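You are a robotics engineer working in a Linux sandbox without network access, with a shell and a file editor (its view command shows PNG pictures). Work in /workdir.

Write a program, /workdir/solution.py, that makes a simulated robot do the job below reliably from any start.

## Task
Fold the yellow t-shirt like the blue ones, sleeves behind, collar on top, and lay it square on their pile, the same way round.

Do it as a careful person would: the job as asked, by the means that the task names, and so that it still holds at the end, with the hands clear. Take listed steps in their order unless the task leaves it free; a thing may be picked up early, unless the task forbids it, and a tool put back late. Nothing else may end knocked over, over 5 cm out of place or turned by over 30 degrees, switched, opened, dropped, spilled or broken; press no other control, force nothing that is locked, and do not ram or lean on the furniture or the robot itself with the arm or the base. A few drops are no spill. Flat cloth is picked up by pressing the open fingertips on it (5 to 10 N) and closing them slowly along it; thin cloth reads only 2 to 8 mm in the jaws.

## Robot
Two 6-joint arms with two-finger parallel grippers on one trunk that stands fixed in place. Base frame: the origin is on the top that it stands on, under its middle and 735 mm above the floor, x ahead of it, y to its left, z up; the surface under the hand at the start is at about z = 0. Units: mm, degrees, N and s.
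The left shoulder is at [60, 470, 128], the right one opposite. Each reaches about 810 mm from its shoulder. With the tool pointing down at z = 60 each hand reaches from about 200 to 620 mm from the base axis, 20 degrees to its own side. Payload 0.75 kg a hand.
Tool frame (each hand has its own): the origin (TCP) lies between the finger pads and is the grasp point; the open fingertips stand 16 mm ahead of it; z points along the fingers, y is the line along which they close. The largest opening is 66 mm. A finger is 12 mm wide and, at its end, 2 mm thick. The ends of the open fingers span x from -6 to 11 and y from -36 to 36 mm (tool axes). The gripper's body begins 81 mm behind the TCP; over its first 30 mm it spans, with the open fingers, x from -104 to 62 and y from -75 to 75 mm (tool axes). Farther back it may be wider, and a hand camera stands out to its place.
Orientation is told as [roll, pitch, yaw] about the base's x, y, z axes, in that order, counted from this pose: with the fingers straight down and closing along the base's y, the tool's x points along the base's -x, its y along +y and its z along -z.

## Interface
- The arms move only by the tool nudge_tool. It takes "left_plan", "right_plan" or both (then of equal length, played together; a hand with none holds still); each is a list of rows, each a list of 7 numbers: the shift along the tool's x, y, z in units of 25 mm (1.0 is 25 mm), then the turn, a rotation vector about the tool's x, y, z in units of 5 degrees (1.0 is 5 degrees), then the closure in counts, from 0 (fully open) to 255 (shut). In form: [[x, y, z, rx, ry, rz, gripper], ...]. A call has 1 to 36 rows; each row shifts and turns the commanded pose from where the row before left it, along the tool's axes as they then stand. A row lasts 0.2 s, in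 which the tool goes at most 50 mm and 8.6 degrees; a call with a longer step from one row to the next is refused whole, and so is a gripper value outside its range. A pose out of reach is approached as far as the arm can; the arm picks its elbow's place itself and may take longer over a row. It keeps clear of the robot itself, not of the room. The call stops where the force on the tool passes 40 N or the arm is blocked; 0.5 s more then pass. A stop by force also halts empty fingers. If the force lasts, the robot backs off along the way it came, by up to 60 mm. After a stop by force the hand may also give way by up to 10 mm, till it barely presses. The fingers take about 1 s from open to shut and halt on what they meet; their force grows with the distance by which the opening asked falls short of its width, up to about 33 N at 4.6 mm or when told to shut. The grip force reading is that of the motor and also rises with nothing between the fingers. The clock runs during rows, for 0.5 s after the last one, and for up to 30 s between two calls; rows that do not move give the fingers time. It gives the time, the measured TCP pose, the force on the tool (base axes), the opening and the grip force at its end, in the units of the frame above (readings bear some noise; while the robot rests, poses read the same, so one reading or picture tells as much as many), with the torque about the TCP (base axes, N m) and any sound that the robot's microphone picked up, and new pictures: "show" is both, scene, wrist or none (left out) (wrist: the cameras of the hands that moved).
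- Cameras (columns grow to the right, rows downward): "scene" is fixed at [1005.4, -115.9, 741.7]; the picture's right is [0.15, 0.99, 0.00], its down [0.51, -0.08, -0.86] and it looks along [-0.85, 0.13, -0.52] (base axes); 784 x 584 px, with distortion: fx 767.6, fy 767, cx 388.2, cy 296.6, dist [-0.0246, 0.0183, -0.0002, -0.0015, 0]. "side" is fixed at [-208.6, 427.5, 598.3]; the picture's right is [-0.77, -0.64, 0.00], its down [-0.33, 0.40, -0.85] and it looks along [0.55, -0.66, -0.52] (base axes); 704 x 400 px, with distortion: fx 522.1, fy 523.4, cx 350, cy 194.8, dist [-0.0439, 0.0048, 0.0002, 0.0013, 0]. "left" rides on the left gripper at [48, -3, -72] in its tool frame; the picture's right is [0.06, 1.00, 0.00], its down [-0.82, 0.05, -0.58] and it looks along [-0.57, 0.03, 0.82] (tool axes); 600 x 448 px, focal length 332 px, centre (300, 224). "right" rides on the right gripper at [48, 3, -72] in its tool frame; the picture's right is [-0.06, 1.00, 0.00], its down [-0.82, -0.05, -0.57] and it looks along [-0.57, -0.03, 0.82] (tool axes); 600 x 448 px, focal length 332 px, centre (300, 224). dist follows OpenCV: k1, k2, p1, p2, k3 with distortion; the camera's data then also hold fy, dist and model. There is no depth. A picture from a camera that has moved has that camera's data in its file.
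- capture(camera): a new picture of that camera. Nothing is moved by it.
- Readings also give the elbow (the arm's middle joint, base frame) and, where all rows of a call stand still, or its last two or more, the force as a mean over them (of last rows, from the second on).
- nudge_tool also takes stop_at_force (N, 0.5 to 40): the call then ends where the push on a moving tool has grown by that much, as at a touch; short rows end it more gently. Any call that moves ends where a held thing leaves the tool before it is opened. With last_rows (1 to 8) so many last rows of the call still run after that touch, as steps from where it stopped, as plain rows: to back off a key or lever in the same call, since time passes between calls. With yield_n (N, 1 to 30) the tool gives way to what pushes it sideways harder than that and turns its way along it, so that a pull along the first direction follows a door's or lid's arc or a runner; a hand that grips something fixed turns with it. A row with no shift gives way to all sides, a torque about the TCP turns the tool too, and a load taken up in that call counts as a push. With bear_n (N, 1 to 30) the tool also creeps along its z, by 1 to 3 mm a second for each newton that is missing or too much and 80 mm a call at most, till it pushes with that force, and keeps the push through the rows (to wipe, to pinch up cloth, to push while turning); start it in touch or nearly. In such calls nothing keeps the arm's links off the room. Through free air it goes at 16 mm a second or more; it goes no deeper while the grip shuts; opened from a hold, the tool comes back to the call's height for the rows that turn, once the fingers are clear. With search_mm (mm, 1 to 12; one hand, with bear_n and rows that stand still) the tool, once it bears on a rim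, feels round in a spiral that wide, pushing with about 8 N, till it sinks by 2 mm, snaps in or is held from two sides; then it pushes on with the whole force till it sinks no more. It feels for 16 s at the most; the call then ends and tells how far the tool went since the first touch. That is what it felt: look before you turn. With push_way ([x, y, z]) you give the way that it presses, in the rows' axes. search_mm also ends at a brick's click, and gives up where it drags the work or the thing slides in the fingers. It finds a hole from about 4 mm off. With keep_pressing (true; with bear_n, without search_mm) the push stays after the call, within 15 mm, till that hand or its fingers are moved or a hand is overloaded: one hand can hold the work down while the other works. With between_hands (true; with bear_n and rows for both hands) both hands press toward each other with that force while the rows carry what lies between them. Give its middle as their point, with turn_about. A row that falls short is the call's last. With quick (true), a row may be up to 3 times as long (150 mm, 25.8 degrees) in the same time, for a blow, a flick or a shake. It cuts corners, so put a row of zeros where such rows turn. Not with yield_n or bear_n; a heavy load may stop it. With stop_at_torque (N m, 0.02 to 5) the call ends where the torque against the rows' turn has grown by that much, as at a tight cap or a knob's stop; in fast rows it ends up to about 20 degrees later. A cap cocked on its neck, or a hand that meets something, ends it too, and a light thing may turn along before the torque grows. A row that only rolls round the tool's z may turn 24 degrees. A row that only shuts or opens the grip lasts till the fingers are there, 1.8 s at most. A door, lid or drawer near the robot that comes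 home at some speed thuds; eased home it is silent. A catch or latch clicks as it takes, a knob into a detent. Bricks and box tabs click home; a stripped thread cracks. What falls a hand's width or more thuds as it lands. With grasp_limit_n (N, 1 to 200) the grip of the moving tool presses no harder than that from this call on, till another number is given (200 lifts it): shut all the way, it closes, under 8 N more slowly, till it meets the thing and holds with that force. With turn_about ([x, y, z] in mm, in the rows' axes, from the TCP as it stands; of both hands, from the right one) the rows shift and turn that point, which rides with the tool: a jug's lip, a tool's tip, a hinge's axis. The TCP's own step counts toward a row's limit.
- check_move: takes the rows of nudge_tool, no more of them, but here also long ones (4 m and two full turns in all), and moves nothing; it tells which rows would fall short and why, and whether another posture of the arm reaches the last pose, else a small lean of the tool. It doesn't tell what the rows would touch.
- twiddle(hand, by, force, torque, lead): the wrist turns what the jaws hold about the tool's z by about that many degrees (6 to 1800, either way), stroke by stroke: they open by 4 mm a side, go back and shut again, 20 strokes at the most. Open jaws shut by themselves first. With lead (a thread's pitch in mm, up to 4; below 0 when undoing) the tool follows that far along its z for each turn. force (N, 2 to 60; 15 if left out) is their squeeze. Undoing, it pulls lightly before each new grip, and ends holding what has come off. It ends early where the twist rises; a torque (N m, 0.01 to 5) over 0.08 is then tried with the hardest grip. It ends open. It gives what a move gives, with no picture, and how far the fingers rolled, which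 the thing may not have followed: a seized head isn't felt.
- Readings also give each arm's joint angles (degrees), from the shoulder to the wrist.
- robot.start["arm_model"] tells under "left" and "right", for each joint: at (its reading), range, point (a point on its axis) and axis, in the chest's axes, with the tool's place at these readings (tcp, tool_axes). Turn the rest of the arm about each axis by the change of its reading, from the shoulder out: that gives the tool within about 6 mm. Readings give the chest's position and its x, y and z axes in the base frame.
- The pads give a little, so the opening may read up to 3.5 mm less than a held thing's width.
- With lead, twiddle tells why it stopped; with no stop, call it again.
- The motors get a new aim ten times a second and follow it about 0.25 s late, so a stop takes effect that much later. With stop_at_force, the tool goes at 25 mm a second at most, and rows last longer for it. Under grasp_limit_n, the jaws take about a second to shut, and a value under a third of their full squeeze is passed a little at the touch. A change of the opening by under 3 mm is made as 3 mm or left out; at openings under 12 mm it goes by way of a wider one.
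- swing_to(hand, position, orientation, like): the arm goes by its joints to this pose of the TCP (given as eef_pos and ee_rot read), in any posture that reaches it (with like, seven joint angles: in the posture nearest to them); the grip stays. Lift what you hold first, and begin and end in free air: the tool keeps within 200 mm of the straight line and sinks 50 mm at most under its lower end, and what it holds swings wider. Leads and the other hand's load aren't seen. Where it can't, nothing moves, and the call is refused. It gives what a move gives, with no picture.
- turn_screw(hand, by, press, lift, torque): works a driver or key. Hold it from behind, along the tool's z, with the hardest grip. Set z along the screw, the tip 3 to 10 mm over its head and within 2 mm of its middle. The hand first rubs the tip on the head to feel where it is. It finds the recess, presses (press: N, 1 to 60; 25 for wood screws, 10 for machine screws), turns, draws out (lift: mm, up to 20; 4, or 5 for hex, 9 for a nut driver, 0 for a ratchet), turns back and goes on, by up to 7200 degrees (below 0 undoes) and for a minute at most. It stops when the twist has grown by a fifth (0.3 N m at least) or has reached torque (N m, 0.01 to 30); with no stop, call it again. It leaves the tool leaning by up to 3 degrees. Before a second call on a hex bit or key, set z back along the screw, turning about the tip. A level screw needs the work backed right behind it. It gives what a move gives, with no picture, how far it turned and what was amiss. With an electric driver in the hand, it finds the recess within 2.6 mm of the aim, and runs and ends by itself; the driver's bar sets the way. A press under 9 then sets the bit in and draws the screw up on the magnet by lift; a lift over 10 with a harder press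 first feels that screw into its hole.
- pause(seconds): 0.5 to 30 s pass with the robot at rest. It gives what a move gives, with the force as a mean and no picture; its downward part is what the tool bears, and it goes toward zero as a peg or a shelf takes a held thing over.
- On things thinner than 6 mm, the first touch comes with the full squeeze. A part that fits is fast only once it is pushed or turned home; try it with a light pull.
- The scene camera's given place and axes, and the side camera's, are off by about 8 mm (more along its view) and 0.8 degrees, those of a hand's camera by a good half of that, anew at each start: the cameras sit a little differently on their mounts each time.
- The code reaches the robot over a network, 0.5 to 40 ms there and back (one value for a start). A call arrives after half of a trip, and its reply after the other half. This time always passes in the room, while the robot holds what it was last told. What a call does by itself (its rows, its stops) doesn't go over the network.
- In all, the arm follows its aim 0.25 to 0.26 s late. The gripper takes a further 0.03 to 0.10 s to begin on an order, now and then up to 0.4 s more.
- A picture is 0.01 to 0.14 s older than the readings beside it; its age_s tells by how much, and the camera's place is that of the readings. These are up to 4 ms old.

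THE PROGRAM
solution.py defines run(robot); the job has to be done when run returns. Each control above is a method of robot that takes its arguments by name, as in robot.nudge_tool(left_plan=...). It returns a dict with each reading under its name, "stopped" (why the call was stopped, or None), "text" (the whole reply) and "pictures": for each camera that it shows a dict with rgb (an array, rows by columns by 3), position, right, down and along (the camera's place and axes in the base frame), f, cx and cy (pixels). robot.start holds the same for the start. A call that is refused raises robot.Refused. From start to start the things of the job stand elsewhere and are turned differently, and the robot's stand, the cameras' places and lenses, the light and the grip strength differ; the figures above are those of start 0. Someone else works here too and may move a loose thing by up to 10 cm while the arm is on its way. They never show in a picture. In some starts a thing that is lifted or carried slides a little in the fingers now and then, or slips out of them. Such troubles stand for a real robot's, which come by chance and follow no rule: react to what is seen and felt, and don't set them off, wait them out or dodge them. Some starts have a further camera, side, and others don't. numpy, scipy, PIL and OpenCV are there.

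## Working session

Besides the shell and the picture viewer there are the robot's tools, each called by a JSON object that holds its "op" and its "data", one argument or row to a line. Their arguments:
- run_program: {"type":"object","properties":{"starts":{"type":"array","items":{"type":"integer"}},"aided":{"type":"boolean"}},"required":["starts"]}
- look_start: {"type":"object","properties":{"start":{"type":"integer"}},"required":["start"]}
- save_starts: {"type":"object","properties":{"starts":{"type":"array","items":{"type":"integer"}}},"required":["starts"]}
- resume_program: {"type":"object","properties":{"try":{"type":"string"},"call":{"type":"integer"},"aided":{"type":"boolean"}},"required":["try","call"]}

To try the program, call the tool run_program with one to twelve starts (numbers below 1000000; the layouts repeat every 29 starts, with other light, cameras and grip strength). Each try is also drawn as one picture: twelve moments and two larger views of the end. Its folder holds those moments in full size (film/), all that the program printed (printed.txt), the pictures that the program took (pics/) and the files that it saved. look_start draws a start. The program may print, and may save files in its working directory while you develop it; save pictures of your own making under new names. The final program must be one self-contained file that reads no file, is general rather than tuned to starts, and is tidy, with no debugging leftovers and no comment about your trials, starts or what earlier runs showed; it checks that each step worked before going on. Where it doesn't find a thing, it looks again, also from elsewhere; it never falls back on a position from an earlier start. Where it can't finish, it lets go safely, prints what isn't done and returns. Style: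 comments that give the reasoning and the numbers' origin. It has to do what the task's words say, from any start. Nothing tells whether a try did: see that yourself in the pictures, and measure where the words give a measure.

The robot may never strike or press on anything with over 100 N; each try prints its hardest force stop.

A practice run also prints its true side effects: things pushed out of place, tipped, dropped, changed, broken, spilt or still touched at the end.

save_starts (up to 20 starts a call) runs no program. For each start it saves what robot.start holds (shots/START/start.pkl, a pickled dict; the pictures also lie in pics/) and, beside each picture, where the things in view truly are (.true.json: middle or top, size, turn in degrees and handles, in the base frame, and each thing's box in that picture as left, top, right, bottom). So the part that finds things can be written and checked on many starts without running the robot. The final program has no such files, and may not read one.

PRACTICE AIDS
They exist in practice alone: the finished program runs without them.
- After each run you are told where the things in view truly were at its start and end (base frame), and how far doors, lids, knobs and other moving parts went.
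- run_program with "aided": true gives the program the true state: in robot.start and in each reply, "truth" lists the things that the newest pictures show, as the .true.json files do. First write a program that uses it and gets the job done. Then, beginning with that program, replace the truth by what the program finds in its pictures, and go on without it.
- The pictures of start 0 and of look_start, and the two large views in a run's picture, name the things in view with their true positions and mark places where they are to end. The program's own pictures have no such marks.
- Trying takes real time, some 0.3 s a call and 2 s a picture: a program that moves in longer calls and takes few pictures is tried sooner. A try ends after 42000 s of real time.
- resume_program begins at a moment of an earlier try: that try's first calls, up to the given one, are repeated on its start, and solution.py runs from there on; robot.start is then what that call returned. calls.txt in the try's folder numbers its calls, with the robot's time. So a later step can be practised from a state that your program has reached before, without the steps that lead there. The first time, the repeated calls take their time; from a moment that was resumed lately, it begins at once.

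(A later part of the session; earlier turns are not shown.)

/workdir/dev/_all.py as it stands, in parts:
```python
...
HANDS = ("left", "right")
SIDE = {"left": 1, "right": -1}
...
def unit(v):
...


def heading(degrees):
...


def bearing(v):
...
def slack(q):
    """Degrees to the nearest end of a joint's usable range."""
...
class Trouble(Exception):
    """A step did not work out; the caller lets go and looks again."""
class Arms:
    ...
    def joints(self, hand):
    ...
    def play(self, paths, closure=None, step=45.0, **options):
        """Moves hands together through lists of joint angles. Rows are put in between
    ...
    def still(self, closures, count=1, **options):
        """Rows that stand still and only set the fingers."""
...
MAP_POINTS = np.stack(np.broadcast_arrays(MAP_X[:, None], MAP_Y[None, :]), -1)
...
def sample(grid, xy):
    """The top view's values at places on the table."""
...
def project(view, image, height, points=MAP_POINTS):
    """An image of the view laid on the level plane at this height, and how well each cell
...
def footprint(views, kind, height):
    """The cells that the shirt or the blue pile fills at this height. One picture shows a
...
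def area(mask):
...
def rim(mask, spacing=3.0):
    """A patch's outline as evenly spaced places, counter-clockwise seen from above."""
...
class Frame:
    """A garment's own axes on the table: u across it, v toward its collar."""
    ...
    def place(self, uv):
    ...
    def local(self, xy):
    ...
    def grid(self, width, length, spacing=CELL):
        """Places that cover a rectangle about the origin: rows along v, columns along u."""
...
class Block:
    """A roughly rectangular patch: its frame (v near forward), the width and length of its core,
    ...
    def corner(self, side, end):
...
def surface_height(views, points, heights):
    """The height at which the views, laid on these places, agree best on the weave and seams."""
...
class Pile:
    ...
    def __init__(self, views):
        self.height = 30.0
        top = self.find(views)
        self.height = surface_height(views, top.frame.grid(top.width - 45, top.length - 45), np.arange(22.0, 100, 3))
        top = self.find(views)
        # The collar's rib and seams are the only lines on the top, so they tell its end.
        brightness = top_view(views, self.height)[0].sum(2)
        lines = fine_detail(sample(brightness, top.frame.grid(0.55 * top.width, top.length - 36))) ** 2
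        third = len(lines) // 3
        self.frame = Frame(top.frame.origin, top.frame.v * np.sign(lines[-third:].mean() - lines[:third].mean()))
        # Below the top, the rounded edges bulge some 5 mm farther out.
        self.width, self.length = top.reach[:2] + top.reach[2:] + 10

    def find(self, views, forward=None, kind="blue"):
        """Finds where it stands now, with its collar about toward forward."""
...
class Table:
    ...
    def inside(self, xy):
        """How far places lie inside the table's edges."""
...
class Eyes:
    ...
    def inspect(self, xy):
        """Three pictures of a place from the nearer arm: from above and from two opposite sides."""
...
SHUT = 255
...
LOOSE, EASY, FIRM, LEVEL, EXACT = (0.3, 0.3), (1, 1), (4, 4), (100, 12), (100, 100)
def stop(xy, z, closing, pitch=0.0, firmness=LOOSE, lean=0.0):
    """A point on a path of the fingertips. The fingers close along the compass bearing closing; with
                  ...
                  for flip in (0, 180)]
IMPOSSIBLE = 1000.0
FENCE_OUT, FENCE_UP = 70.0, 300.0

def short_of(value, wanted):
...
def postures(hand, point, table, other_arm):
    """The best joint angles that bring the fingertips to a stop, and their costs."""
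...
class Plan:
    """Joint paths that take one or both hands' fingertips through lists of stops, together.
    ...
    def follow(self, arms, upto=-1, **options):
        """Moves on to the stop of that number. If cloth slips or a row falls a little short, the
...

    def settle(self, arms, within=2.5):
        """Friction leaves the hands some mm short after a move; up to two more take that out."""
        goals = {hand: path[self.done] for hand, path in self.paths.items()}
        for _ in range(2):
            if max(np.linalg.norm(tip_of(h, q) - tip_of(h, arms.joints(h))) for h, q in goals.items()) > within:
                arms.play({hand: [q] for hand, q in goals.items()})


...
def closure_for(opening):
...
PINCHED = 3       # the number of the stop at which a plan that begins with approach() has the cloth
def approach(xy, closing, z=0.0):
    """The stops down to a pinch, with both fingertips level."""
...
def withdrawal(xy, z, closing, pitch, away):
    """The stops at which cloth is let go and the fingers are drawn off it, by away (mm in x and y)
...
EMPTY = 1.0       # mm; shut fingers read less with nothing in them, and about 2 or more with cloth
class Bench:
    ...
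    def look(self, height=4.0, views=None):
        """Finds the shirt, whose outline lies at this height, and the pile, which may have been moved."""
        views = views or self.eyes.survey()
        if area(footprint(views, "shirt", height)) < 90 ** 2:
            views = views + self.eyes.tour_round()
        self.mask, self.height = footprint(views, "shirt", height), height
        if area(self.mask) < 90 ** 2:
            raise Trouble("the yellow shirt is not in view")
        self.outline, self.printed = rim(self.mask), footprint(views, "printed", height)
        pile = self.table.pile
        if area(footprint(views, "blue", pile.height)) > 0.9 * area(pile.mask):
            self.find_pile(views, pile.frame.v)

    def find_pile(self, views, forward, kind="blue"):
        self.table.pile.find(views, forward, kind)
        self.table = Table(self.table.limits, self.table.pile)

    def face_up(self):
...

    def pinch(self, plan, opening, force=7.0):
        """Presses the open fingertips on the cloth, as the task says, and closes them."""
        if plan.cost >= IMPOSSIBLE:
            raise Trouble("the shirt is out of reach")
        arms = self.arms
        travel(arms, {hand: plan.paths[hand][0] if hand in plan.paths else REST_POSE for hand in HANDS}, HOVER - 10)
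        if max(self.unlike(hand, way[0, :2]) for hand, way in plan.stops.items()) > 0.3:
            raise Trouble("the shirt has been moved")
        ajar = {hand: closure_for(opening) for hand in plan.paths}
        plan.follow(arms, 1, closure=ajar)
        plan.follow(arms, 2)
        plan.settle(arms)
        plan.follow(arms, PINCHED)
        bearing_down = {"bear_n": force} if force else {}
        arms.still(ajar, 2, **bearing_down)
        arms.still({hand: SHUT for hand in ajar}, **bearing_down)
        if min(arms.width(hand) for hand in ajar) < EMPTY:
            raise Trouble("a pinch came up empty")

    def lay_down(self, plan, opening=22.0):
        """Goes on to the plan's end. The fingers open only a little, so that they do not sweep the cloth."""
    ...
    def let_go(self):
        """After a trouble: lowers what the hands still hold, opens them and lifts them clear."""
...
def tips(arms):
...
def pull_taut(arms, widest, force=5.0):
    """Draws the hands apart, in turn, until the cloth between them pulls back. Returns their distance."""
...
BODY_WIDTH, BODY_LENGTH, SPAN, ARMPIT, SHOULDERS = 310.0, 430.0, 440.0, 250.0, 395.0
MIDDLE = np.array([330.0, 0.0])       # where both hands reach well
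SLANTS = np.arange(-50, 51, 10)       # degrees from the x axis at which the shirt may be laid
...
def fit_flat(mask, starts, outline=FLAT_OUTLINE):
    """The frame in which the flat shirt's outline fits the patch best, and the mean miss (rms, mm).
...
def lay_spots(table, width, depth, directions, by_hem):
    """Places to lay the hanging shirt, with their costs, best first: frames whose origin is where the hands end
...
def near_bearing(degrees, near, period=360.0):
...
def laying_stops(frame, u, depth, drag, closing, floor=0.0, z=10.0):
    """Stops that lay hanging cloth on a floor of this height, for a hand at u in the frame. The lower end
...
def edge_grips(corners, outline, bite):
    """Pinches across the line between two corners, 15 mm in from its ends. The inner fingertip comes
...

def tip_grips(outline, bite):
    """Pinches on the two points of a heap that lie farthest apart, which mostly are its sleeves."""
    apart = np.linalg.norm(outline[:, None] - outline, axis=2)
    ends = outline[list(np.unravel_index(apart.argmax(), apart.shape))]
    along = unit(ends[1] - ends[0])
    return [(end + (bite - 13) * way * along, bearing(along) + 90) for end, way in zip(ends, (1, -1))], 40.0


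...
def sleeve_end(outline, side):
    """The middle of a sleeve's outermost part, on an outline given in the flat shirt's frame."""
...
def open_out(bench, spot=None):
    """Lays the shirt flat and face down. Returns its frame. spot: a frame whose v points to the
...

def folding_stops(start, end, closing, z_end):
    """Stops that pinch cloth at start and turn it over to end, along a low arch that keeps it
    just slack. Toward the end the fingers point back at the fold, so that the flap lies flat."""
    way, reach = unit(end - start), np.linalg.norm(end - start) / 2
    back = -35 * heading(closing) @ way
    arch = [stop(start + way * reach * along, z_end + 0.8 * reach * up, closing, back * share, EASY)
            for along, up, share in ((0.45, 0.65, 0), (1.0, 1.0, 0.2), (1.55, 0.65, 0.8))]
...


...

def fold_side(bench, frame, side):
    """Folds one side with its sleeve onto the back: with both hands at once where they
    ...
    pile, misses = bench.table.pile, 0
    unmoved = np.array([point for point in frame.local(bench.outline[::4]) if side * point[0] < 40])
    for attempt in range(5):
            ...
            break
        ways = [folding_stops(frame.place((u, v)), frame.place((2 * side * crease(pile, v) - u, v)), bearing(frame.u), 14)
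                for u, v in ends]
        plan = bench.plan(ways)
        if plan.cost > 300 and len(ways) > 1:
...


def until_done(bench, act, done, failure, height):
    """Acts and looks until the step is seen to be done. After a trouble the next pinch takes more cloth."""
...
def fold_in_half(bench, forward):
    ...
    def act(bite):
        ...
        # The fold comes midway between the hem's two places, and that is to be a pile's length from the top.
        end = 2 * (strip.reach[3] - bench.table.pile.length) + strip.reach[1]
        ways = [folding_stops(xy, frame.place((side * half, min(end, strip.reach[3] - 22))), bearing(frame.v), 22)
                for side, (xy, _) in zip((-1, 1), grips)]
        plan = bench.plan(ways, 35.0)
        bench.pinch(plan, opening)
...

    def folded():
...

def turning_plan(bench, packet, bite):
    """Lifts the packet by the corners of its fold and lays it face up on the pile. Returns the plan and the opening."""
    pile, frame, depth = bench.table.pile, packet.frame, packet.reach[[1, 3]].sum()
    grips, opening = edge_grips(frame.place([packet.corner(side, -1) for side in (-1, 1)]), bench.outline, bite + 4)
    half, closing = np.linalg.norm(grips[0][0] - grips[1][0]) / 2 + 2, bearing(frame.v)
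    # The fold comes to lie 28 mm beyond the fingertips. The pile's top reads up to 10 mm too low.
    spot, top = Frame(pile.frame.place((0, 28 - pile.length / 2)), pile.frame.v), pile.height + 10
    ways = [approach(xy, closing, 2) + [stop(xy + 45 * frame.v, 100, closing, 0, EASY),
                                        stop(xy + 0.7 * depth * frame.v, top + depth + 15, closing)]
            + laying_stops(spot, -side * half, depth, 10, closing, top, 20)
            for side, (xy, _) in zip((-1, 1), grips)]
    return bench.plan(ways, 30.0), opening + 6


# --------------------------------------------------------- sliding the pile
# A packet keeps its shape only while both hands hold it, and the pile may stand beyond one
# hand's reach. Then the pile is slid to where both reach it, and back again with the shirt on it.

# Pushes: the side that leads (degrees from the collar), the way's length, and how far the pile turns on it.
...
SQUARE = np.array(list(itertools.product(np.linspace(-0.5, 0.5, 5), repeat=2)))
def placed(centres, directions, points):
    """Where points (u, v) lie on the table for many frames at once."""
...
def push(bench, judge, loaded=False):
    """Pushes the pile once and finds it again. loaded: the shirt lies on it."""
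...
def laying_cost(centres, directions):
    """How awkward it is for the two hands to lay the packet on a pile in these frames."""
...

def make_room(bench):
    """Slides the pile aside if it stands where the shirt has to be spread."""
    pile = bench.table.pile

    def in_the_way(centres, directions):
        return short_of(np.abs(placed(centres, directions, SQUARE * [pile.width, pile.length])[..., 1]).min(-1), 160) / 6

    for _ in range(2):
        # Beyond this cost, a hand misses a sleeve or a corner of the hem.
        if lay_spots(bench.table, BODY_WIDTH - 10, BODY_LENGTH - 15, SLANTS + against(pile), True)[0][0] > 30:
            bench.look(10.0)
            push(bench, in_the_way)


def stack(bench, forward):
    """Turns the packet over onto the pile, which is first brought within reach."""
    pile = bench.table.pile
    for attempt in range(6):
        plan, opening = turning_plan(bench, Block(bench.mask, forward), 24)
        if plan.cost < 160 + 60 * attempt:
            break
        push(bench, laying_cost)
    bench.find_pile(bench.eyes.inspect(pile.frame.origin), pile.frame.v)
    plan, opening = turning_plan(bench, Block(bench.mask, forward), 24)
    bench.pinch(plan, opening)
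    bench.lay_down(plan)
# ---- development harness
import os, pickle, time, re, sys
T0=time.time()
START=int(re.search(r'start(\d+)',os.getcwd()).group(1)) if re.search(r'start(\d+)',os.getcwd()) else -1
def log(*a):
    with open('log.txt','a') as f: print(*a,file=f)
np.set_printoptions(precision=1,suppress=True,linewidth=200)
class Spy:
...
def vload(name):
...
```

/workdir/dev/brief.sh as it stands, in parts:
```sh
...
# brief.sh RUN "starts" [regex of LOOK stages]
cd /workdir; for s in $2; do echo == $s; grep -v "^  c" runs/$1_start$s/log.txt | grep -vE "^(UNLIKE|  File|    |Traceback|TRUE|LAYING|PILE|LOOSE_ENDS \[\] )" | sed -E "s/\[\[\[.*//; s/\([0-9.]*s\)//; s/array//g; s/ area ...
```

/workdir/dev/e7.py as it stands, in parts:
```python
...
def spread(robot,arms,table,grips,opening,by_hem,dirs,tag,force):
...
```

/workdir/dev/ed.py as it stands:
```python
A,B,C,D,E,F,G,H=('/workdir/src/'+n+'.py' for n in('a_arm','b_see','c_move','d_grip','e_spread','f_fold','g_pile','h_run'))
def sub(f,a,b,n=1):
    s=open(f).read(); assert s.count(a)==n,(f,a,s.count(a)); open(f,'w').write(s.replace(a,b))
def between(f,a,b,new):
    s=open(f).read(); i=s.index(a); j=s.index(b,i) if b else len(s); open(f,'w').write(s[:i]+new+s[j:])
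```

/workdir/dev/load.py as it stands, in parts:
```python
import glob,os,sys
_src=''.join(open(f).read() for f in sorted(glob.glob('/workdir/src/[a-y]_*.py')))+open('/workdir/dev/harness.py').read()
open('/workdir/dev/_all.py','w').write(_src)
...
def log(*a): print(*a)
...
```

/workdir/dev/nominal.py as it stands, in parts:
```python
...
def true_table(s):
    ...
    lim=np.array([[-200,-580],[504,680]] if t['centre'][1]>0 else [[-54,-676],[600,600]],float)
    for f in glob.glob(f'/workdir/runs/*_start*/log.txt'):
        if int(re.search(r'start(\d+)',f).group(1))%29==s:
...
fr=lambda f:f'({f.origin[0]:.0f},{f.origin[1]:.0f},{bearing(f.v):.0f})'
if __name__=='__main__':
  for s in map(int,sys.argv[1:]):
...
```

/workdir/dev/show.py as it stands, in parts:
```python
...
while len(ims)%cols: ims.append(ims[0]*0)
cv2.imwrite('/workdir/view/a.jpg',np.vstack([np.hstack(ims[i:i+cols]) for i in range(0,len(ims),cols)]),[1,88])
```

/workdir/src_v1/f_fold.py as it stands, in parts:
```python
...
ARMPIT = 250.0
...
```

```bash
cd /workdir && cat > dev/laid.py <<'E'
import sys; sys.path.insert(0,'/workdir/dev')
from load import *
# laid.py TILE COLS dirs... : laid packets in the pile's frame as the program found it
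def cases(dirs):
    for d in [d for a in dirs for d in sorted(glob.glob(a),key=lambda d:(d.split('_start')[0],int(d.split('_start')[1])))]:
        fr=tp=None
        for l in open(d+'/log.txt'):
            m=re.match(r'(?:FOUND|PILE) \[\s*(-?[\d.]+)\s+(-?[\d.]+)\] (-?\d+)',l)
            if m: fr=Frame((float(m[1]),float(m[2])),heading(float(m[3])))
            if l.startswith('PILE'): h=float(l.split('[[')[0].split()[-1])
            if l.startswith('TURNING_PLAN'): tp=l.split()[1]
            m=re.match(r'MEASURE (laid\d*)',l)
            if m: yield d,m[1],fr,h,tp
def render(vs,fr,height,size=300):
    P=fr.grid(size,size,1.0)[::-1][:size,:size]; col=np.zeros(P.shape[:2]+(3,),np.float32); best=np.zeros(P.shape[:2])
    for k,v in enumerate(vs):
        laid,q=project(v,v.colour,height,P); q=q*(3 if k==1 else 1); col[q>best]=laid[q>best]; best=np.maximum(best,q)
    return np.ascontiguousarray(np.clip(col[...,::-1]*215,0,255).astype(np.uint8))
def sheet(ims,w,cols):
    ims=[cv2.resize(im,(w,w*im.shape[0]//im.shape[1]),interpolation=cv2.INTER_AREA) for im in ims]
    while len(ims)%cols: ims.append(ims[0]*0)
    cv2.imwrite('/workdir/view/a.jpg',np.vstack([np.hstack(ims[i:i+cols]) for i in range(0,len(ims),cols)]),[1,88])
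if __name__=='__main__':
    ims=[]
    for d,tag,fr,h,tp in cases(sys.argv[3:]):
        im=render(vload(f'{d}/v_{tag}.pkl'),fr,62.); cv2.rectangle(im,(56,36),(244,264),(255,0,0),1)
        cv2.putText(im,f"{d[-11:].split('/')[-1].replace('_start','/')} {tag[4:]} {fr.origin.astype(int)} {bearing(fr.v):.0f} c{tp}",(2,14),0,.45,(0,0,255),1); ims.append(im)
    sheet(ims,int(sys.argv[1]),int(sys.argv[2]))
E
python3 dev/laid.py 270 5 'runs/022_*' 'runs/023_*'
```

```text
(no output)
```

View /workdir/view/a.jpg

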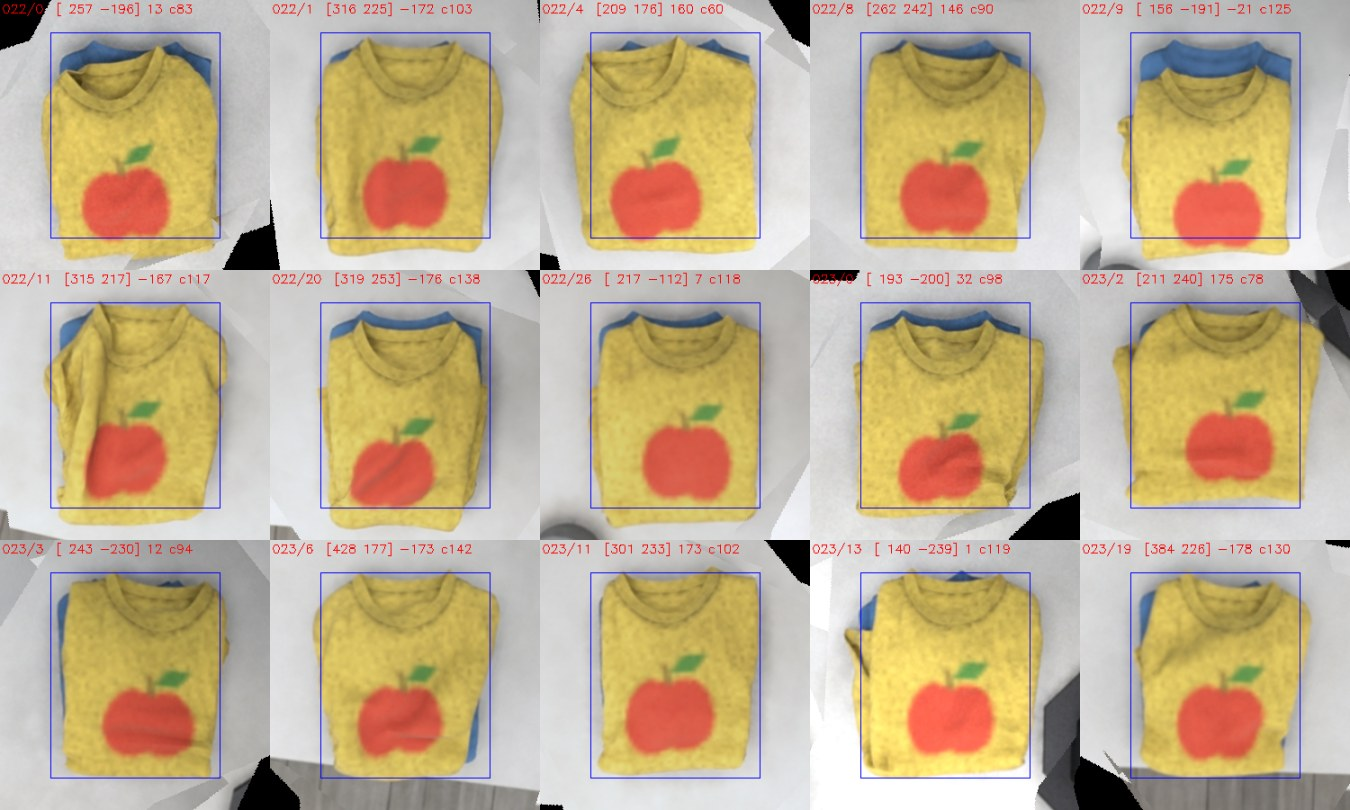

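```bash
cd /workdir && cp -r src src_v4 && cat > /tmp/s1.py <<'E'
import sys; sys.path.insert(0,'/workdir/dev')
from laid import *
for d,tag,fr,h,tp in cases(['runs/022_*','runs/023_*']): print(d[5:],fr.origin,round(bearing(fr.v)),tp,'laying_cost %.1f'%laying_cost(fr.origin,bearing(fr.v)))
for d in sorted(glob.glob('runs/02[23]_*')):
    out=[]
    for f in sorted(glob.glob(d+'/v_*open_out.pkl'))[1:4]:
        vs=vload(f); m=footprint(vs,'shirt',4.); mid=MAP_POINTS[m].mean(0)
        fr,miss=fit_flat(m,[[*mid,a] for a in range(0,360,30)]); o=fr.local(rim(m))
        out.append(f'{miss:.1f} pr{area(footprint(vs,"printed",4.))/100:.0f} a{area(m)/100:.0f}'+(f' {sleeve_end(o,-1).round()} {sleeve_end(o,1).round()}' if miss<20 else ''))
    print(d[5:],' | '.join(out),flush=True)
E
python3 /tmp/s1.py
```

```text
022_start0 [ 257. -196.] 13 83 laying_cost 6.1
022_start1 [316. 225.] -172 103 laying_cost 25.3
022_start4 [209. 176.] 160 60 laying_cost 8.7
022_start8 [262. 242.] 146 90 laying_cost 21.8
022_start9 [ 156. -191.] -21 125 laying_cost 8.4
022_start11 [315. 217.] -167 117 laying_cost 26.6
022_start20 [319. 253.] -176 138 laying_cost 32.4
022_start26 [ 217. -112.] 7 118 laying_cost 0.5
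023_start0 [ 193. -200.] 32 98 laying_cost 10.7
023_start2 [211. 240.] 175 78 laying_cost 13.4
023_start3 [ 243. -230.] 12 94 laying_cost 9.4
023_start6 [428. 177.] -173 142 laying_cost 33.8
023_start11 [301. 233.] 173 102 laying_cost 14.0
023_start13 [ 140. -239.] 1 119 laying_cost 18.0
023_start19 [384. 226.] -178 130 laying_cost 34.8
022_start0 30.3 pr44 a961 | 9.4 pr0 a1215 [-193.  296.] [156. 313.] | 6.0 pr0 a1305 [-195.  311.] [175. 314.]
022_start1 32.0 pr45 a923 | 6.1 pr0 a1326 [-204.  310.] [184. 342.]
022_start10 29.9 pr40 a919 | 38.3 pr76 a786 | 35.4 pr85 a1050
022_start11 30.4 pr48 a960 | 9.0 pr0 a1227 [-186.  316.] [153. 295.] | 7.8 pr0 a1226 [-183.  307.] [159. 288.]
022_start13 31.8 pr43 a949 | 39.6 pr77 a830 | 26.9 pr0 a988
022_start19 28.3 pr44 a975 | 10.5 pr0 a1287 [-203.  312.] [210. 314.] | 7.1 pr0 a1292 [-184.  317.] [167. 294.]
022_start20 30.1 pr46 a943 | 9.5 pr0 a1280 [-190.  312.] [203. 308.] | 4.6 pr0 a1370 [-183.  304.] [220. 326.]
022_start26 35.3 pr29 a893 | 2.8 pr0 a1349 [-200.  311.] [187. 323.]
022_start3 29.0 pr28 a961 | 40.3 pr22 a754 | 32.4 pr0 a1031
022_start4 34.0 pr49 a878 | 7.7 pr0 a1233 [-167.  319.] [189. 309.]
022_start8 30.3 pr27 a946 | 3.2 pr0 a1382 [-220.  304.] [190. 304.]
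022_start9 31.2 pr47 a950 | 10.1 pr0 a1269 [-215.  322.] [180. 314.] | 14.4 pr0 a1236 [-212.  317.] [184. 307.]
023_start0 29.1 pr49 a963 | 6.4 pr0 a1308 [-203.  311.] [181. 313.] | 19.2 pr0 a1269 [-238.  332.] [229. 323.]
023_start10 30.3 pr46 a942 | 10.1 pr0 a1264 [-206.  306.] [189. 300.] | 18.4 pr0 a1276 [-220.  325.] [244. 319.]
023_start11 33.3 pr50 a921 | 8.6 pr0 a1238 [-193.  315.] [161. 267.] | 23.3 pr0 a1157
023_start13 30.4 pr43 a926 | 8.6 pr0 a1273 [-189.  301.] [190. 318.] | 20.5 pr0 a1260
023_start15 31.0 pr46 a943 | 6.7 pr0 a1350 [-219.  324.] [191. 310.] | 21.9 pr0 a1227
023_start19 29.4 pr44 a948 | 5.6 pr0 a1338 [-166.  311.] [222. 321.] | 16.2 pr0 a1279 [-202.  329.] [249. 307.]
023_start2 30.2 pr32 a926 | 3.7 pr0 a1374 [-195.  309.] [215. 306.] | 14.6 pr0 a1283 [-187.  333.] [246. 294.]
023_start20 31.3 pr48 a951 | 7.8 pr0 a1265 [-196.  304.] [165. 308.] | 22.6 pr0 a1243
023_start22 36.0 pr41 a832 | 9.0 pr0 a1254 [-188.  331.] [190. 302.] | 24.4 pr0 a1137
023_start3 30.2 pr27 a959 | 4.3 pr0 a1368 [-195.  310.] [184. 306.] | 12.2 pr0 a1306 [-204.  308.] [204. 306.]
023_start4 33.4 pr51 a888 | 7.5 pr0 a1287 [-208.  325.] [196. 304.] | 21.4 pr0 a1238
023_start6 34.2 pr47 a894 | 7.4 pr0 a1304 [-204.  303.] [213. 316.]
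```

```bash
cd /workdir && ls src_v4 && cat > /tmp/ed1.py <<'EOF'
import sys; sys.path.insert(0,'/workdir/dev')
from ed import *
between(E,'def tip_grips(',None,'''def tip_grips(ends, bite):
    """Pinches on two points that stick out, such as the sleeves. Returns them and the opening."""
    along = unit(ends[1] - ends[0])
    return [(end + (bite - 13) * way * along, bearing(along) + 90) for end, way in zip(ends, (1, -1))], 40.0


class Laying:
    """How hanging cloth is to be laid: with its trailing end toward one of the directions."""

    def __init__(self, table, directions, by_hem):
        self.table, self.directions, self.by_hem = table, np.ravel(directions), by_hem
        self.depth = BODY_LENGTH - (15 if by_hem else 60)
        self.taut = BODY_WIDTH - 10 if by_hem else SPAN - 20

    def spots(self, width):
        return [spot for _, spot in lay_spots(self.table, width, self.depth, self.directions, self.by_hem)[:6]]

    def stops(self, width):
        """The best spot at which both hands can lay it, and their stops."""
        for spot in self.spots(width):
            # The cloth is drawn along as far as both hands can begin ahead of it.
            for drag in (45, 35, 25, 15, 5, -10, -25, -60, -100, -140, -180):
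                ways = {hand: laying_stops(spot, SIDE[hand] * np.sign(spot.u[1]) * width / 2, self.depth, drag, 0.0)
                        for hand in HANDS}
                if all(postures(hand, way[0], self.table, np.zeros((0, 4)))[1].min() < 20 for hand, way in ways.items()):
                    break
            if Plan(ways, self.table).cost < IMPOSSIBLE:
                return spot, ways
        raise Trouble("there is no room to lay the shirt")


class SidewaysLaying(Laying):
    """The arms cannot cross. To turn the shirt round, they lay the hem straight ahead of the robot,
    with the rest of it away from the pile, and then change corners."""

    def __init__(self, table):
        super().__init__(table, -100 * np.sign(table.pile.frame.origin[1]), True)

    def spots(self, width):
        way = heading(self.directions[0])
        return [Frame(MIDDLE - [back, 0] - 25 * way, way) for back in (15, 0, 30)]


def hanging_plan(bench, grips, laying, ordered):
    """A plan that hangs the shirt up by two pinches. ordered: the first is the left hand's."""
    apart, plans = np.linalg.norm(grips[0][0] - grips[1][0]), []
    for order in [grips] if ordered else itertools.permutations(grips):
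        line = order[0][0] - order[1][0]
        if line[1] > -0.4 * apart and apart > 90:       # else the arms would cross or the hands touch
            # The laying is planned along, so that the wrists start from a posture that allows it.
            ways = laying.stops(laying.taut)[1]
            for hand, (xy, closing) in zip(HANDS, order):
                closing = near_bearing(closing, bearing(line) - 90, 180)
                ways[hand] = approach(xy, closing) + [stop(xy, 70, closing)] + [
                    stop(MIDDLE + [0, SIDE[hand] * width / 2], laying.depth + 30, 0)
                    for width in (min(apart, laying.taut), laying.taut)] + ways[hand]
            plans.append(Plan(ways, bench.table))
    return min(plans, key=lambda plan: plan.cost, default=None)


def hang_and_lay(bench, plan, laying):
    """Hangs the pinched shirt up, draws it taut and lays it down. Returns the frame
    that it was laid in and the taut width."""
    arms = bench.arms
    plan.follow(arms, PINCHED + 2)
    width = pull_taut(arms, SPAN + 30) - 4
    spot, lay = laying.stops(width)
    ways = {hand: [stop(tip, tip[2], 0)] + lay[hand] for hand, tip in tips(arms).items()}
    bench.lay_down(Plan(ways, bench.table, {hand: arms.joints(hand) for hand in HANDS}), 30.0)
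    return spot, width


def fetch(bench, bite):
    """Takes the shirt to the middle of the table with one hand. Lifted high, it falls open."""
    pile, centre = bench.table.pile, MAP_POINTS[bench.mask].mean(0)
    if sample(bench.table.room, centre) < 0:
        # Pinched below its collar, a packet comes undone.
        covered = MAP_POINTS[bench.mask & (bench.table.room < -45)]
        xy = min(covered, key=lambda xy: np.linalg.norm(xy - pile.frame.place((0, pile.length / 2 - 70))), default=centre)
        closing, z = bearing(pile.frame.v), pile.height + 22
    else:
        edge = min(bench.outline, key=lambda xy: np.linalg.norm(xy - MIDDLE))
        xy, closing, z = edge + (bite - 10) * unit(centre - edge), bearing(centre - edge), 0.0
    way = np.array([0, -np.sign(pile.frame.origin[1])])
    stops = approach(xy, closing, z) + [stop(xy, z + 130, closing), stop(MIDDLE + 130 * way, BODY_LENGTH + 60, closing),
                                        stop(MIDDLE + 130 * way, 300, closing)]
    plan = bench.plan([stops + withdrawal(MIDDLE - 110 * way, 30, closing, 0, 0)], 40.0)
    bench.pinch(plan, bite + 20)
    bench.lay_down(plan, 40.0)


def against(pile):
    """Turning the packet over turns its collar round, so it has to start out pointing against the pile's."""
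    return 0 if pile.frame.v[0] < 0 else 180


def sleeve_end(outline, side):
    """The middle of a sleeve's outermost part, on an outline given in the flat shirt's frame."""
    upper = outline[outline[:, 1] > ARMPIT - 40]
    outermost = upper[side * upper[:, 0] > np.max(side * upper[:, 0]) - 18]
    return outermost[np.argmin(np.abs(outermost[:, 1] - outermost[:, 1].mean()))]


def holds(bench, flat, spot, width, bite, by_sleeves):
    """Ways to take the shirt next, the most promising first: the pinches, their opening, the laying, and
    whether the hands are set. flat: its frame if it lies nearly flat. spot, width: how it was laid last."""
    table, outline = bench.table, bench.outline
    forward = against(table.pile)
    by_hem, by_tips = Laying(table, SLANTS + forward, True), Laying(table, SLANTS + [[0], [180]], False)

    def corners(frame, *ways):
        return [outline[np.argmax(frame.local(outline) @ way)] for way in ways]

    if flat:
        # Only with this corner of the hem in the left hand does it come down face down and the right way round.
        left = -heading(forward)[0] * (-1 if bench.face_up() else 1)
        hem = corners(flat, (left, -1.2), (-left, -1.2))
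        if not by_sleeves:
            yield *edge_grips(hem, outline, bite), by_hem, True
            yield *edge_grips(hem[::-1], outline, bite), SidewaysLaying(table), True
        yield *tip_grips(flat.place([sleeve_end(flat.local(outline), side) for side in (-1, 1)]), bite), by_tips, False
    elif spot and abs(spot.v[1]) > 0.9:
        # It was laid sideways, and the hands change corners.
        left = -np.sign(spot.u[1])
        yield *edge_grips(corners(spot, (left, -1.5), (-left, -1.5)), outline, bite), by_hem, True
    elif spot and SPAN - 45 < width < SPAN + 22:
        # It hung by its sleeves, so the hem trails.
        yield *edge_grips(corners(spot, (-1, 1.2), (1, 1.2)), outline, bite), by_hem, False
    if spot:
        # What hung lowest is a sleeve or a corner of the hem. With the farther one of the two
        # held points it makes a better pair, and in a few such steps that pair is the sleeves.
        lowest, = corners(spot, (0, 1))
        held = max(corners(spot, (-1, -1), (1, -1)), key=lambda xy: np.linalg.norm(xy - lowest))
        yield *tip_grips([lowest, held], bite), by_tips, False
    # Of a heap, the two points that lie farthest apart mostly are the sleeves.
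    apart = np.linalg.norm(outline[:, None] - outline, axis=2)
    yield *tip_grips(outline[list(np.unravel_index(apart.argmax(), apart.shape))], bite), by_tips, False


def open_out(bench):
    """Lays the shirt flat and face down, with its collar against the pile's. Returns its frame."""
    spot, width, repeats, misses = None, 0.0, 0, 0
    for attempt in range(24):
        bench.look()
        middle = MAP_POINTS[bench.mask].mean(0)
        frame, miss = fit_flat(bench.mask, [[*middle, direction] for direction in range(0, 360, 30)])
        flat = frame if miss < 20 else None
        if flat and not bench.face_up() and frame.v @ heading(against(bench.table.pile)) > 0.5:
            # A sleeve that lies far in has taken its shoulder under the chest. Each repeat lowers the demands.
            shortest = min(side * sleeve_end(frame.local(rim(bench.mask)), side)[0] for side in (-1, 1))
            if miss < min(9.5 + 1.5 * repeats, 14) and shortest > SPAN / 2 - 48 - 6 * repeats:
                return frame
        bite = 24 + 5 * (misses % 3)
        try:
            on_pile = area(bench.mask & (bench.table.room < -10)) > 90 ** 2
            for grips, opening, laying, ordered in () if on_pile or misses > 3 else \\
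                    holds(bench, flat, spot, width, bite, by_sleeves=repeats % 4 == 3):
                plan = hanging_plan(bench, grips, laying, ordered)
                if plan and plan.cost < AWKWARD:
                    bench.pinch(plan, opening)
                    spot, repeats = None, repeats + bool(flat)
                    spot, width = hang_and_lay(bench, plan, laying)
                    break
            else:
                spot = None
                fetch(bench, bite)
            misses = 0
        except Trouble:
            bench.let_go()
            misses += 1
    raise Trouble("the shirt could not be laid flat")
''')
sub(D,'IMPOSSIBLE = 1000.0\n','AWKWARD, IMPOSSIBLE = 300.0, 1000.0       # costs of a plan\n')
sub(D,'''    def settle(self''','''    def retreat(self, arms):
        """Goes back the way it came, which is known to be free."""
        arms.play({hand: path[self.done::-1] for hand, path in self.paths.items()})
        self.done = 0

    def settle(self''')
sub(D,'''        self.outline, self.printed = rim(self.mask), footprint(views, "printed", height)
        pile = self.table.pile
        if area(footprint(views, "blue", pile.height)) > 0.9 * area(pile.mask):
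            self.find_pile(views, pile.frame.v)
''','''        pile = self.table.pile
        if area(footprint(views, "blue", pile.height)) > 0.9 * area(pile.mask):
            self.find_pile(views, pile.frame.v)
        # Pinches are chosen on this outline; a fingertip comes down 10 mm outside it and needs the bare table.
        free = self.mask & (self.table.room > 18) & (self.table.inside(MAP_POINTS) > 12)
        self.outline = rim(free if area(free) > 60 ** 2 else self.mask)
        self.printed = footprint(views, "printed", height)
''')
sub(D,'''    def pinch(self, plan, opening, force=7.0):
        """Presses the open fingertips on the cloth, as the task says, and closes them."""''','''    def pinch(self, plan, opening):
        """Presses the open fingertips on the cloth with 7 N, as the task says, and closes them."""''')
sub(D,'''        bearing_down = {"bear_n": force} if force else {}
        arms.still(ajar, 2, **bearing_down)
        arms.still({hand: SHUT for hand in ajar}, **bearing_down)
        if min(arms.width(hand) for hand in ajar) < EMPTY:
''','''        arms.still(ajar, 2, bear_n=7.0)
        arms.still({hand: SHUT for hand in ajar}, bear_n=7.0)
        if min(arms.width(hand) for hand in ajar) < EMPTY:
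            arms.still({hand: closure_for(25) for hand in ajar})
            plan.retreat(arms)
''')
EOF
python3 /tmp/ed1.py; grep -n "300" src/f_fold.py src/g_pile.py
```

```text
a_arm.py
b_see.py
c_move.py
d_grip.py
e_spread.py
f_fold.py
g_pile.py
src/f_fold.py:47:        if plan.cost > 300 and len(ways) > 1:
src/g_pile.py:37:    cost = 1 + (length / 300 + (turned / 40) ** 2 + IMPOSSIBLE * (np.abs(lever - aside) > 28))[:, 0]
src/g_pile.py:67:        if plan.cost < 300:
```

```bash
cd /workdir && cat > /tmp/ed2.py <<'EOF'
import sys; sys.path.insert(0,'/workdir/dev')
from ed import *
# laying that tells when there is no room
sub(E,'''        """The best spot at which both hands can lay it, and their stops."""''','''        """The best spot at which both hands can lay it, and their stops, if there is one."""''')
sub(E,'''                return spot, ways
        raise Trouble("there is no room to lay the shirt")
''','''                return spot, ways
        return None, None
''')
sub(E,'''    apart, plans = np.linalg.norm(grips[0][0] - grips[1][0]), []
''','''    apart, plans = np.linalg.norm(grips[0][0] - grips[1][0]), []
    # The laying is planned along, so that the wrists start from a posture that allows it.
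    spot, lay = laying.stops(laying.taut)
''')
sub(E,'''        if line[1] > -0.4 * apart and apart > 90:       # else the arms would cross or the hands touch
            # The laying is planned along, so that the wrists start from a posture that allows it.
            ways = laying.stops(laying.taut)[1]
''','''        if spot and line[1] > -0.4 * apart and apart > 90:       # else the arms would cross or the hands touch
            ways = {}
''')
sub(E,'laying.taut)] + ways[hand]','laying.taut)] + lay[hand]')
sub(E,'''    spot, lay = laying.stops(width)
''','''    spot, lay = laying.stops(width)
    if not spot:
        raise Trouble("there is no room to lay the shirt")
''')
between(E,'    way = np.array([0, -np.sign(pile.frame.origin[1])])','    bench.pinch(plan, bite + 20)','''    # It is laid across the table, toward the pile, and ends far enough from that for a hand to get between.
    side = np.sign(pile.frame.origin[1])
    end = np.array([MIDDLE[0], side * min(np.min(side * MAP_POINTS[pile.mask][:, 1]) - 130, 110)])
    start = end - [0, side * 240]
    stops = approach(xy, closing, z) + [stop(xy, z + 130, closing), stop((xy + start) / 2, BODY_LENGTH + 40, closing),
                                        stop(start, BODY_LENGTH + 40, closing), stop(start, 300, closing)]
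    plan = bench.plan([stops + withdrawal(end, 30, closing, 0, 0)], 40.0)
''')
sub(E,'''            on_pile = area(bench.mask & (bench.table.room < -10)) > 90 ** 2
''','''            on_pile = area(bench.mask & (bench.table.room < -10)) > 90 ** 2
            if not on_pile and shifts < 3 and make_room(bench):
                shifts += 1
                continue
''')
sub(E,'spot, width, repeats, misses = None, 0.0, 0, 0','spot, width, repeats, misses, shifts = None, 0.0, 0, 0, 0')
between(G,'def make_room(','def stack(','''def make_room(bench):
    """Slides the pile aside if it stands where the shirt has to be spread. Tells whether it did."""
    pile = bench.table.pile

    def in_the_way(centres, directions):
        return short_of(np.abs(placed(centres, directions, SQUARE * [pile.width, pile.length])[..., 1]).min(-1), 190) / 6

    # Beyond this cost, a hand misses a sleeve or a corner of the hem.
    crowded = lay_spots(bench.table, BODY_WIDTH - 10, BODY_LENGTH - 15, SLANTS + against(pile), True)[0][0] > 30
    if crowded:
        push(bench, in_the_way)
    return crowded


''')
between(G,'def stack(',None,'''def stack(bench, forward):
    """Turns the packet over onto the pile, which is first brought within easy reach."""
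    pile = bench.table.pile
    for attempt in range(6):
        if laying_cost(pile.frame.origin, bearing(pile.frame.v)) < 16 + 4 * attempt \\
                and turning_plan(bench, Block(bench.mask, forward), 28).cost < AWKWARD:
            break
        push(bench, laying_cost)

    def act(bite):
        bench.find_pile(bench.eyes.inspect(pile.frame.origin), pile.frame.v)
        plan = turning_plan(bench, Block(bench.mask, forward), bite + 4)
        bench.pinch(plan, bite + 20)
        plan.follow(bench.arms, PINCHED + 3)
        bench.arms.still({hand: SHUT for hand in HANDS}, 4)       # till it has stopped swinging
        bench.lay_down(plan)

    until_done(bench, act, lambda: area(bench.mask & pile.mask) > 60 ** 2, "the packet could not be picked up", 12.0)
''')
sub(G,'plan.cost < 300','plan.cost < AWKWARD')
sub(F,'plan.cost > 300','plan.cost > AWKWARD')
between(F,'def turning_plan(',None,'''def turning_plan(bench, packet, bite):
    """A plan that lifts the packet by the corners of its fold and lays it face up on the pile."""
    pile, frame, depth = bench.table.pile, packet.frame, packet.reach[[1, 3]].sum()
    grips, _ = edge_grips(frame.place([packet.corner(side, -1) for side in (-1, 1)]), bench.outline, bite)
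    # The hands part by 12 mm, since a slack fold sags and draws its corners in.
    half, closing = np.linalg.norm(grips[0][0] - grips[1][0]) / 2 + 6, bearing(frame.v)
    # The fold comes to lie 28 mm beyond the fingertips. The pile's top reads up to 10 mm too low.
    spot, top = Frame(pile.frame.place((0, 28 - pile.length / 2)), pile.frame.v), pile.height + 10
    ways = []
    for side, (xy, _) in zip((-1, 1), grips):
        lay = laying_stops(spot, -side * half, depth, 10, closing, top, 20)
        # The sleeves may slip out below. If they brushed the pile on the way, the two halves would splay.
        high = top + depth + 65
        ways.append(approach(xy, closing, 2) + [stop(xy + 45 * frame.v, 100, closing, 0, EASY),
                                                stop(xy + 0.7 * depth * frame.v, high, closing),
                                                stop(lay[0], high, lay[0][3])] + lay)
    return bench.plan(ways, 30.0)
''')
between(F,'def folding_stops(','def fold_side(','''def arch(start, end, closing, z_end):
    """Stops that turn pinched cloth over from start to end, along a low arch that keeps it just
    slack. Toward the end the fingers point back at the fold, so that the flap lies flat."""
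    way, reach = unit(end - start), np.linalg.norm(end - start) / 2
    back = -35 * heading(closing) @ way
    stops = [stop(start + way * reach * along, z_end + 0.8 * reach * up, closing, back * share, EASY)
             for along, up, share in ((0.45, 0.65, 0), (1.0, 1.0, 0.2), (1.55, 0.65, 0.8))]
    return stops + withdrawal(end, z_end, closing, back, 12 * way)


def crease(pile, v):
    """How far from the middle a side is folded. At the shoulders that gives the pile's width. At the
    hem it is a little less: a narrower flap would spring open, and this half has to stay hidden."""
    return pile.width / 2 + np.interp(v, [0, SHOULDERS], [-9, -5])


def loose_ends(bench, frame, side, bite):
    """Where to pinch the sleeve and the hem's corner of one side, as far as they lie beyond the
    crease, and where each of these points would lie if the shirt were quite flat."""
    outline, inward = frame.local(bench.outline), np.array([side * (bite - 10) / 2, 0])
    beyond = side * outline[:, 0] - crease(bench.table.pile, outline[:, 1])
    upper, lower, ends = outline[:, 1] > ARMPIT - 40, outline[:, 1] < 90, []
    if beyond[upper].max() > 22:
        # While the shirt hangs by its hem, the shoulders roll under and draw the sleeves in.
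        end, seen = sleeve_end(outline, side), sleeve_end(frame.local(rim(bench.mask)), side)
        rolled_under = short_of(side * seen[0], CUFF[0] - 4) * (side * seen[0] > BODY_WIDTH / 2 - 10)
        ends.append((end, end + [side * rolled_under, (CUFF[1] - seen[1]) / 2]))
    if beyond[lower].max() > 22:
        v = outline[np.argmax(outline @ [side, -1.2]), 1] + 18
        ends.append([(side * np.max(side * outline[np.abs(outline[:, 1] - v) < 6, 0]), v)] * 2)
    return [np.array(pair) - inward for pair in ends]


''')
sub(F,'''        ways = [folding_stops(frame.place((u, v)), frame.place((2 * side * crease(pile, v) - u, v)), bearing(frame.u), 14)
                for u, v in ends]
''','''        ways, closing = [], bearing(frame.u)
        for end, (u, v) in ends:
            # What is rolled under is first drawn out, or it would stay as a pleat on the chest.
            start, out, goal = frame.place([end, 0.25 * end + 0.75 * np.array([u, v]), (2 * side * crease(pile, v) - u, v)])
            ways.append(approach(start, closing) + [stop(out, 16, closing, 0, FIRM)] + arch(out, goal, closing, 14))
''')
sub(F,'frame.local(bench.outline[::4]) if','frame.local(rim(bench.mask, 12.0)) if')
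sub(F,'''        ways = [folding_stops(xy, frame.place((side * half, min(end, strip.reach[3] - 22))), bearing(frame.v), 22)
                for side, (xy, _) in zip((-1, 1), grips)]
''','''        ways = [approach(xy, bearing(frame.v)) + arch(xy, frame.place((side * half, end)), bearing(frame.v), 22)
                for side, (xy, _) in zip((-1, 1), grips)]
''')
sub(F,'end = 2 * (strip.reach[3] - bench.table.pile.length) + strip.reach[1]','end = min(2 * (strip.reach[3] - bench.table.pile.length) + strip.reach[1], strip.reach[3] - 22)')
sub(E,'MIDDLE = np.array([330.0, 0.0])  ','CUFF = (210.0, 312.0)                 # the middle of a sleeve\'s end\nMIDDLE = np.array([330.0, 0.0])  ')
sub(B,'''        self.width, self.length = top.reach[:2] + top.reach[2:] + 10
''','''        self.width, self.length = top.reach[:2] + top.reach[2:] + 10
        self.area = area(self.mask)
''')
sub(D,'> 0.9 * area(pile.mask):','> 0.9 * pile.area:')
EOF
python3 /tmp/ed2.py && cat > /tmp/v1.py <<'E'
import sys; sys.path.insert(0,'/workdir/dev')
from laid import *
ims=[]
for d,tag,fr,h,tp in cases(['runs/022_*','runs/023_*']):
    vs=vload(f'{d}/v_{tag}.pkl'); P=fr.grid(260,280,1.0)[::-1]
    hh=surface_height(vs,fr.grid(120,140),np.arange(40.,120,3))
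    laid,q=project(vs[1],vs[1].colour[...,0],hh,P)
    det=cv2.GaussianBlur(laid,(0,0),1.5)/(cv2.GaussianBlur(laid,(0,0),7)+.02)-1
    im=np.clip(128+det*900,0,255).astype(np.uint8); im=cv2.cvtColor(im,cv2.COLOR_GRAY2BGR); im[q==0]=0
    cv2.putText(im,f'{d[5:]} {hh}',(2,14),0,.45,(0,0,255),1); ims.append(im)
    hs=[[surface_height(vs,Frame(fr.place((u,v)),fr.v).grid(50,56),np.arange(35.,120,3)) for u in (-48,0,48)] for v in (60,0,-60)]
    print(d[5:],h,hh,np.int32(hs).tolist(),re.findall(r"'top_z': ([\d.]+)",open(d+'/log.txt').read())[:1])
sheet(ims,260,5)
E
python3 /tmp/v1.py
```

```text
022_start0 34.0 73.0 [[44, 53, 59], [77, 74, 77], [71, 68, 74]] ['80.0']
022_start1 34.0 70.0 [[62, 47, 59], [71, 74, 74], [71, 80, 71]] ['82.0']
022_start4 31.0 73.0 [[62, 56, 59], [74, 77, 80], [71, 68, 68]] ['82.0']
022_start8 34.0 70.0 [[62, 65, 62], [74, 74, 74], [68, 65, 71]] ['79.0']
022_start9 34.0 73.0 [[50, 47, 62], [80, 77, 74], [77, 71, 68]] ['84.0']
022_start11 34.0 76.0 [[74, 56, 59], [86, 74, 74], [89, 83, 74]] ['91.0']
022_start20 34.0 76.0 [[56, 44, 56], [71, 77, 74], [77, 83, 71]] ['83.0']
022_start26 34.0 76.0 [[59, 47, 65], [80, 77, 77], [77, 71, 71]] ['80.0']
023_start0 34.0 67.0 [[59, 59, 56], [71, 74, 68], [65, 65, 68]] ['78.0']
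023_start2 31.0 67.0 [[68, 65, 65], [68, 68, 71], [68, 62, 65]] ['79.0']
023_start3 37.0 79.0 [[74, 74, 68], [80, 83, 77], [71, 83, 77]] ['82.0']
023_start6 31.0 70.0 [[68, 56, 56], [74, 68, 62], [83, 71, 71]] ['96.0']
023_start11 34.0 76.0 [[68, 68, 68], [71, 80, 80], [71, 71, 74]] ['84.0']
023_start13 34.0 70.0 [[59, 68, 62], [68, 74, 74], [68, 71, 74]] ['86.0']
023_start19 31.0 76.0 [[53, 68, 68], [74, 80, 77], [71, 77, 65]] ['85.0']
```

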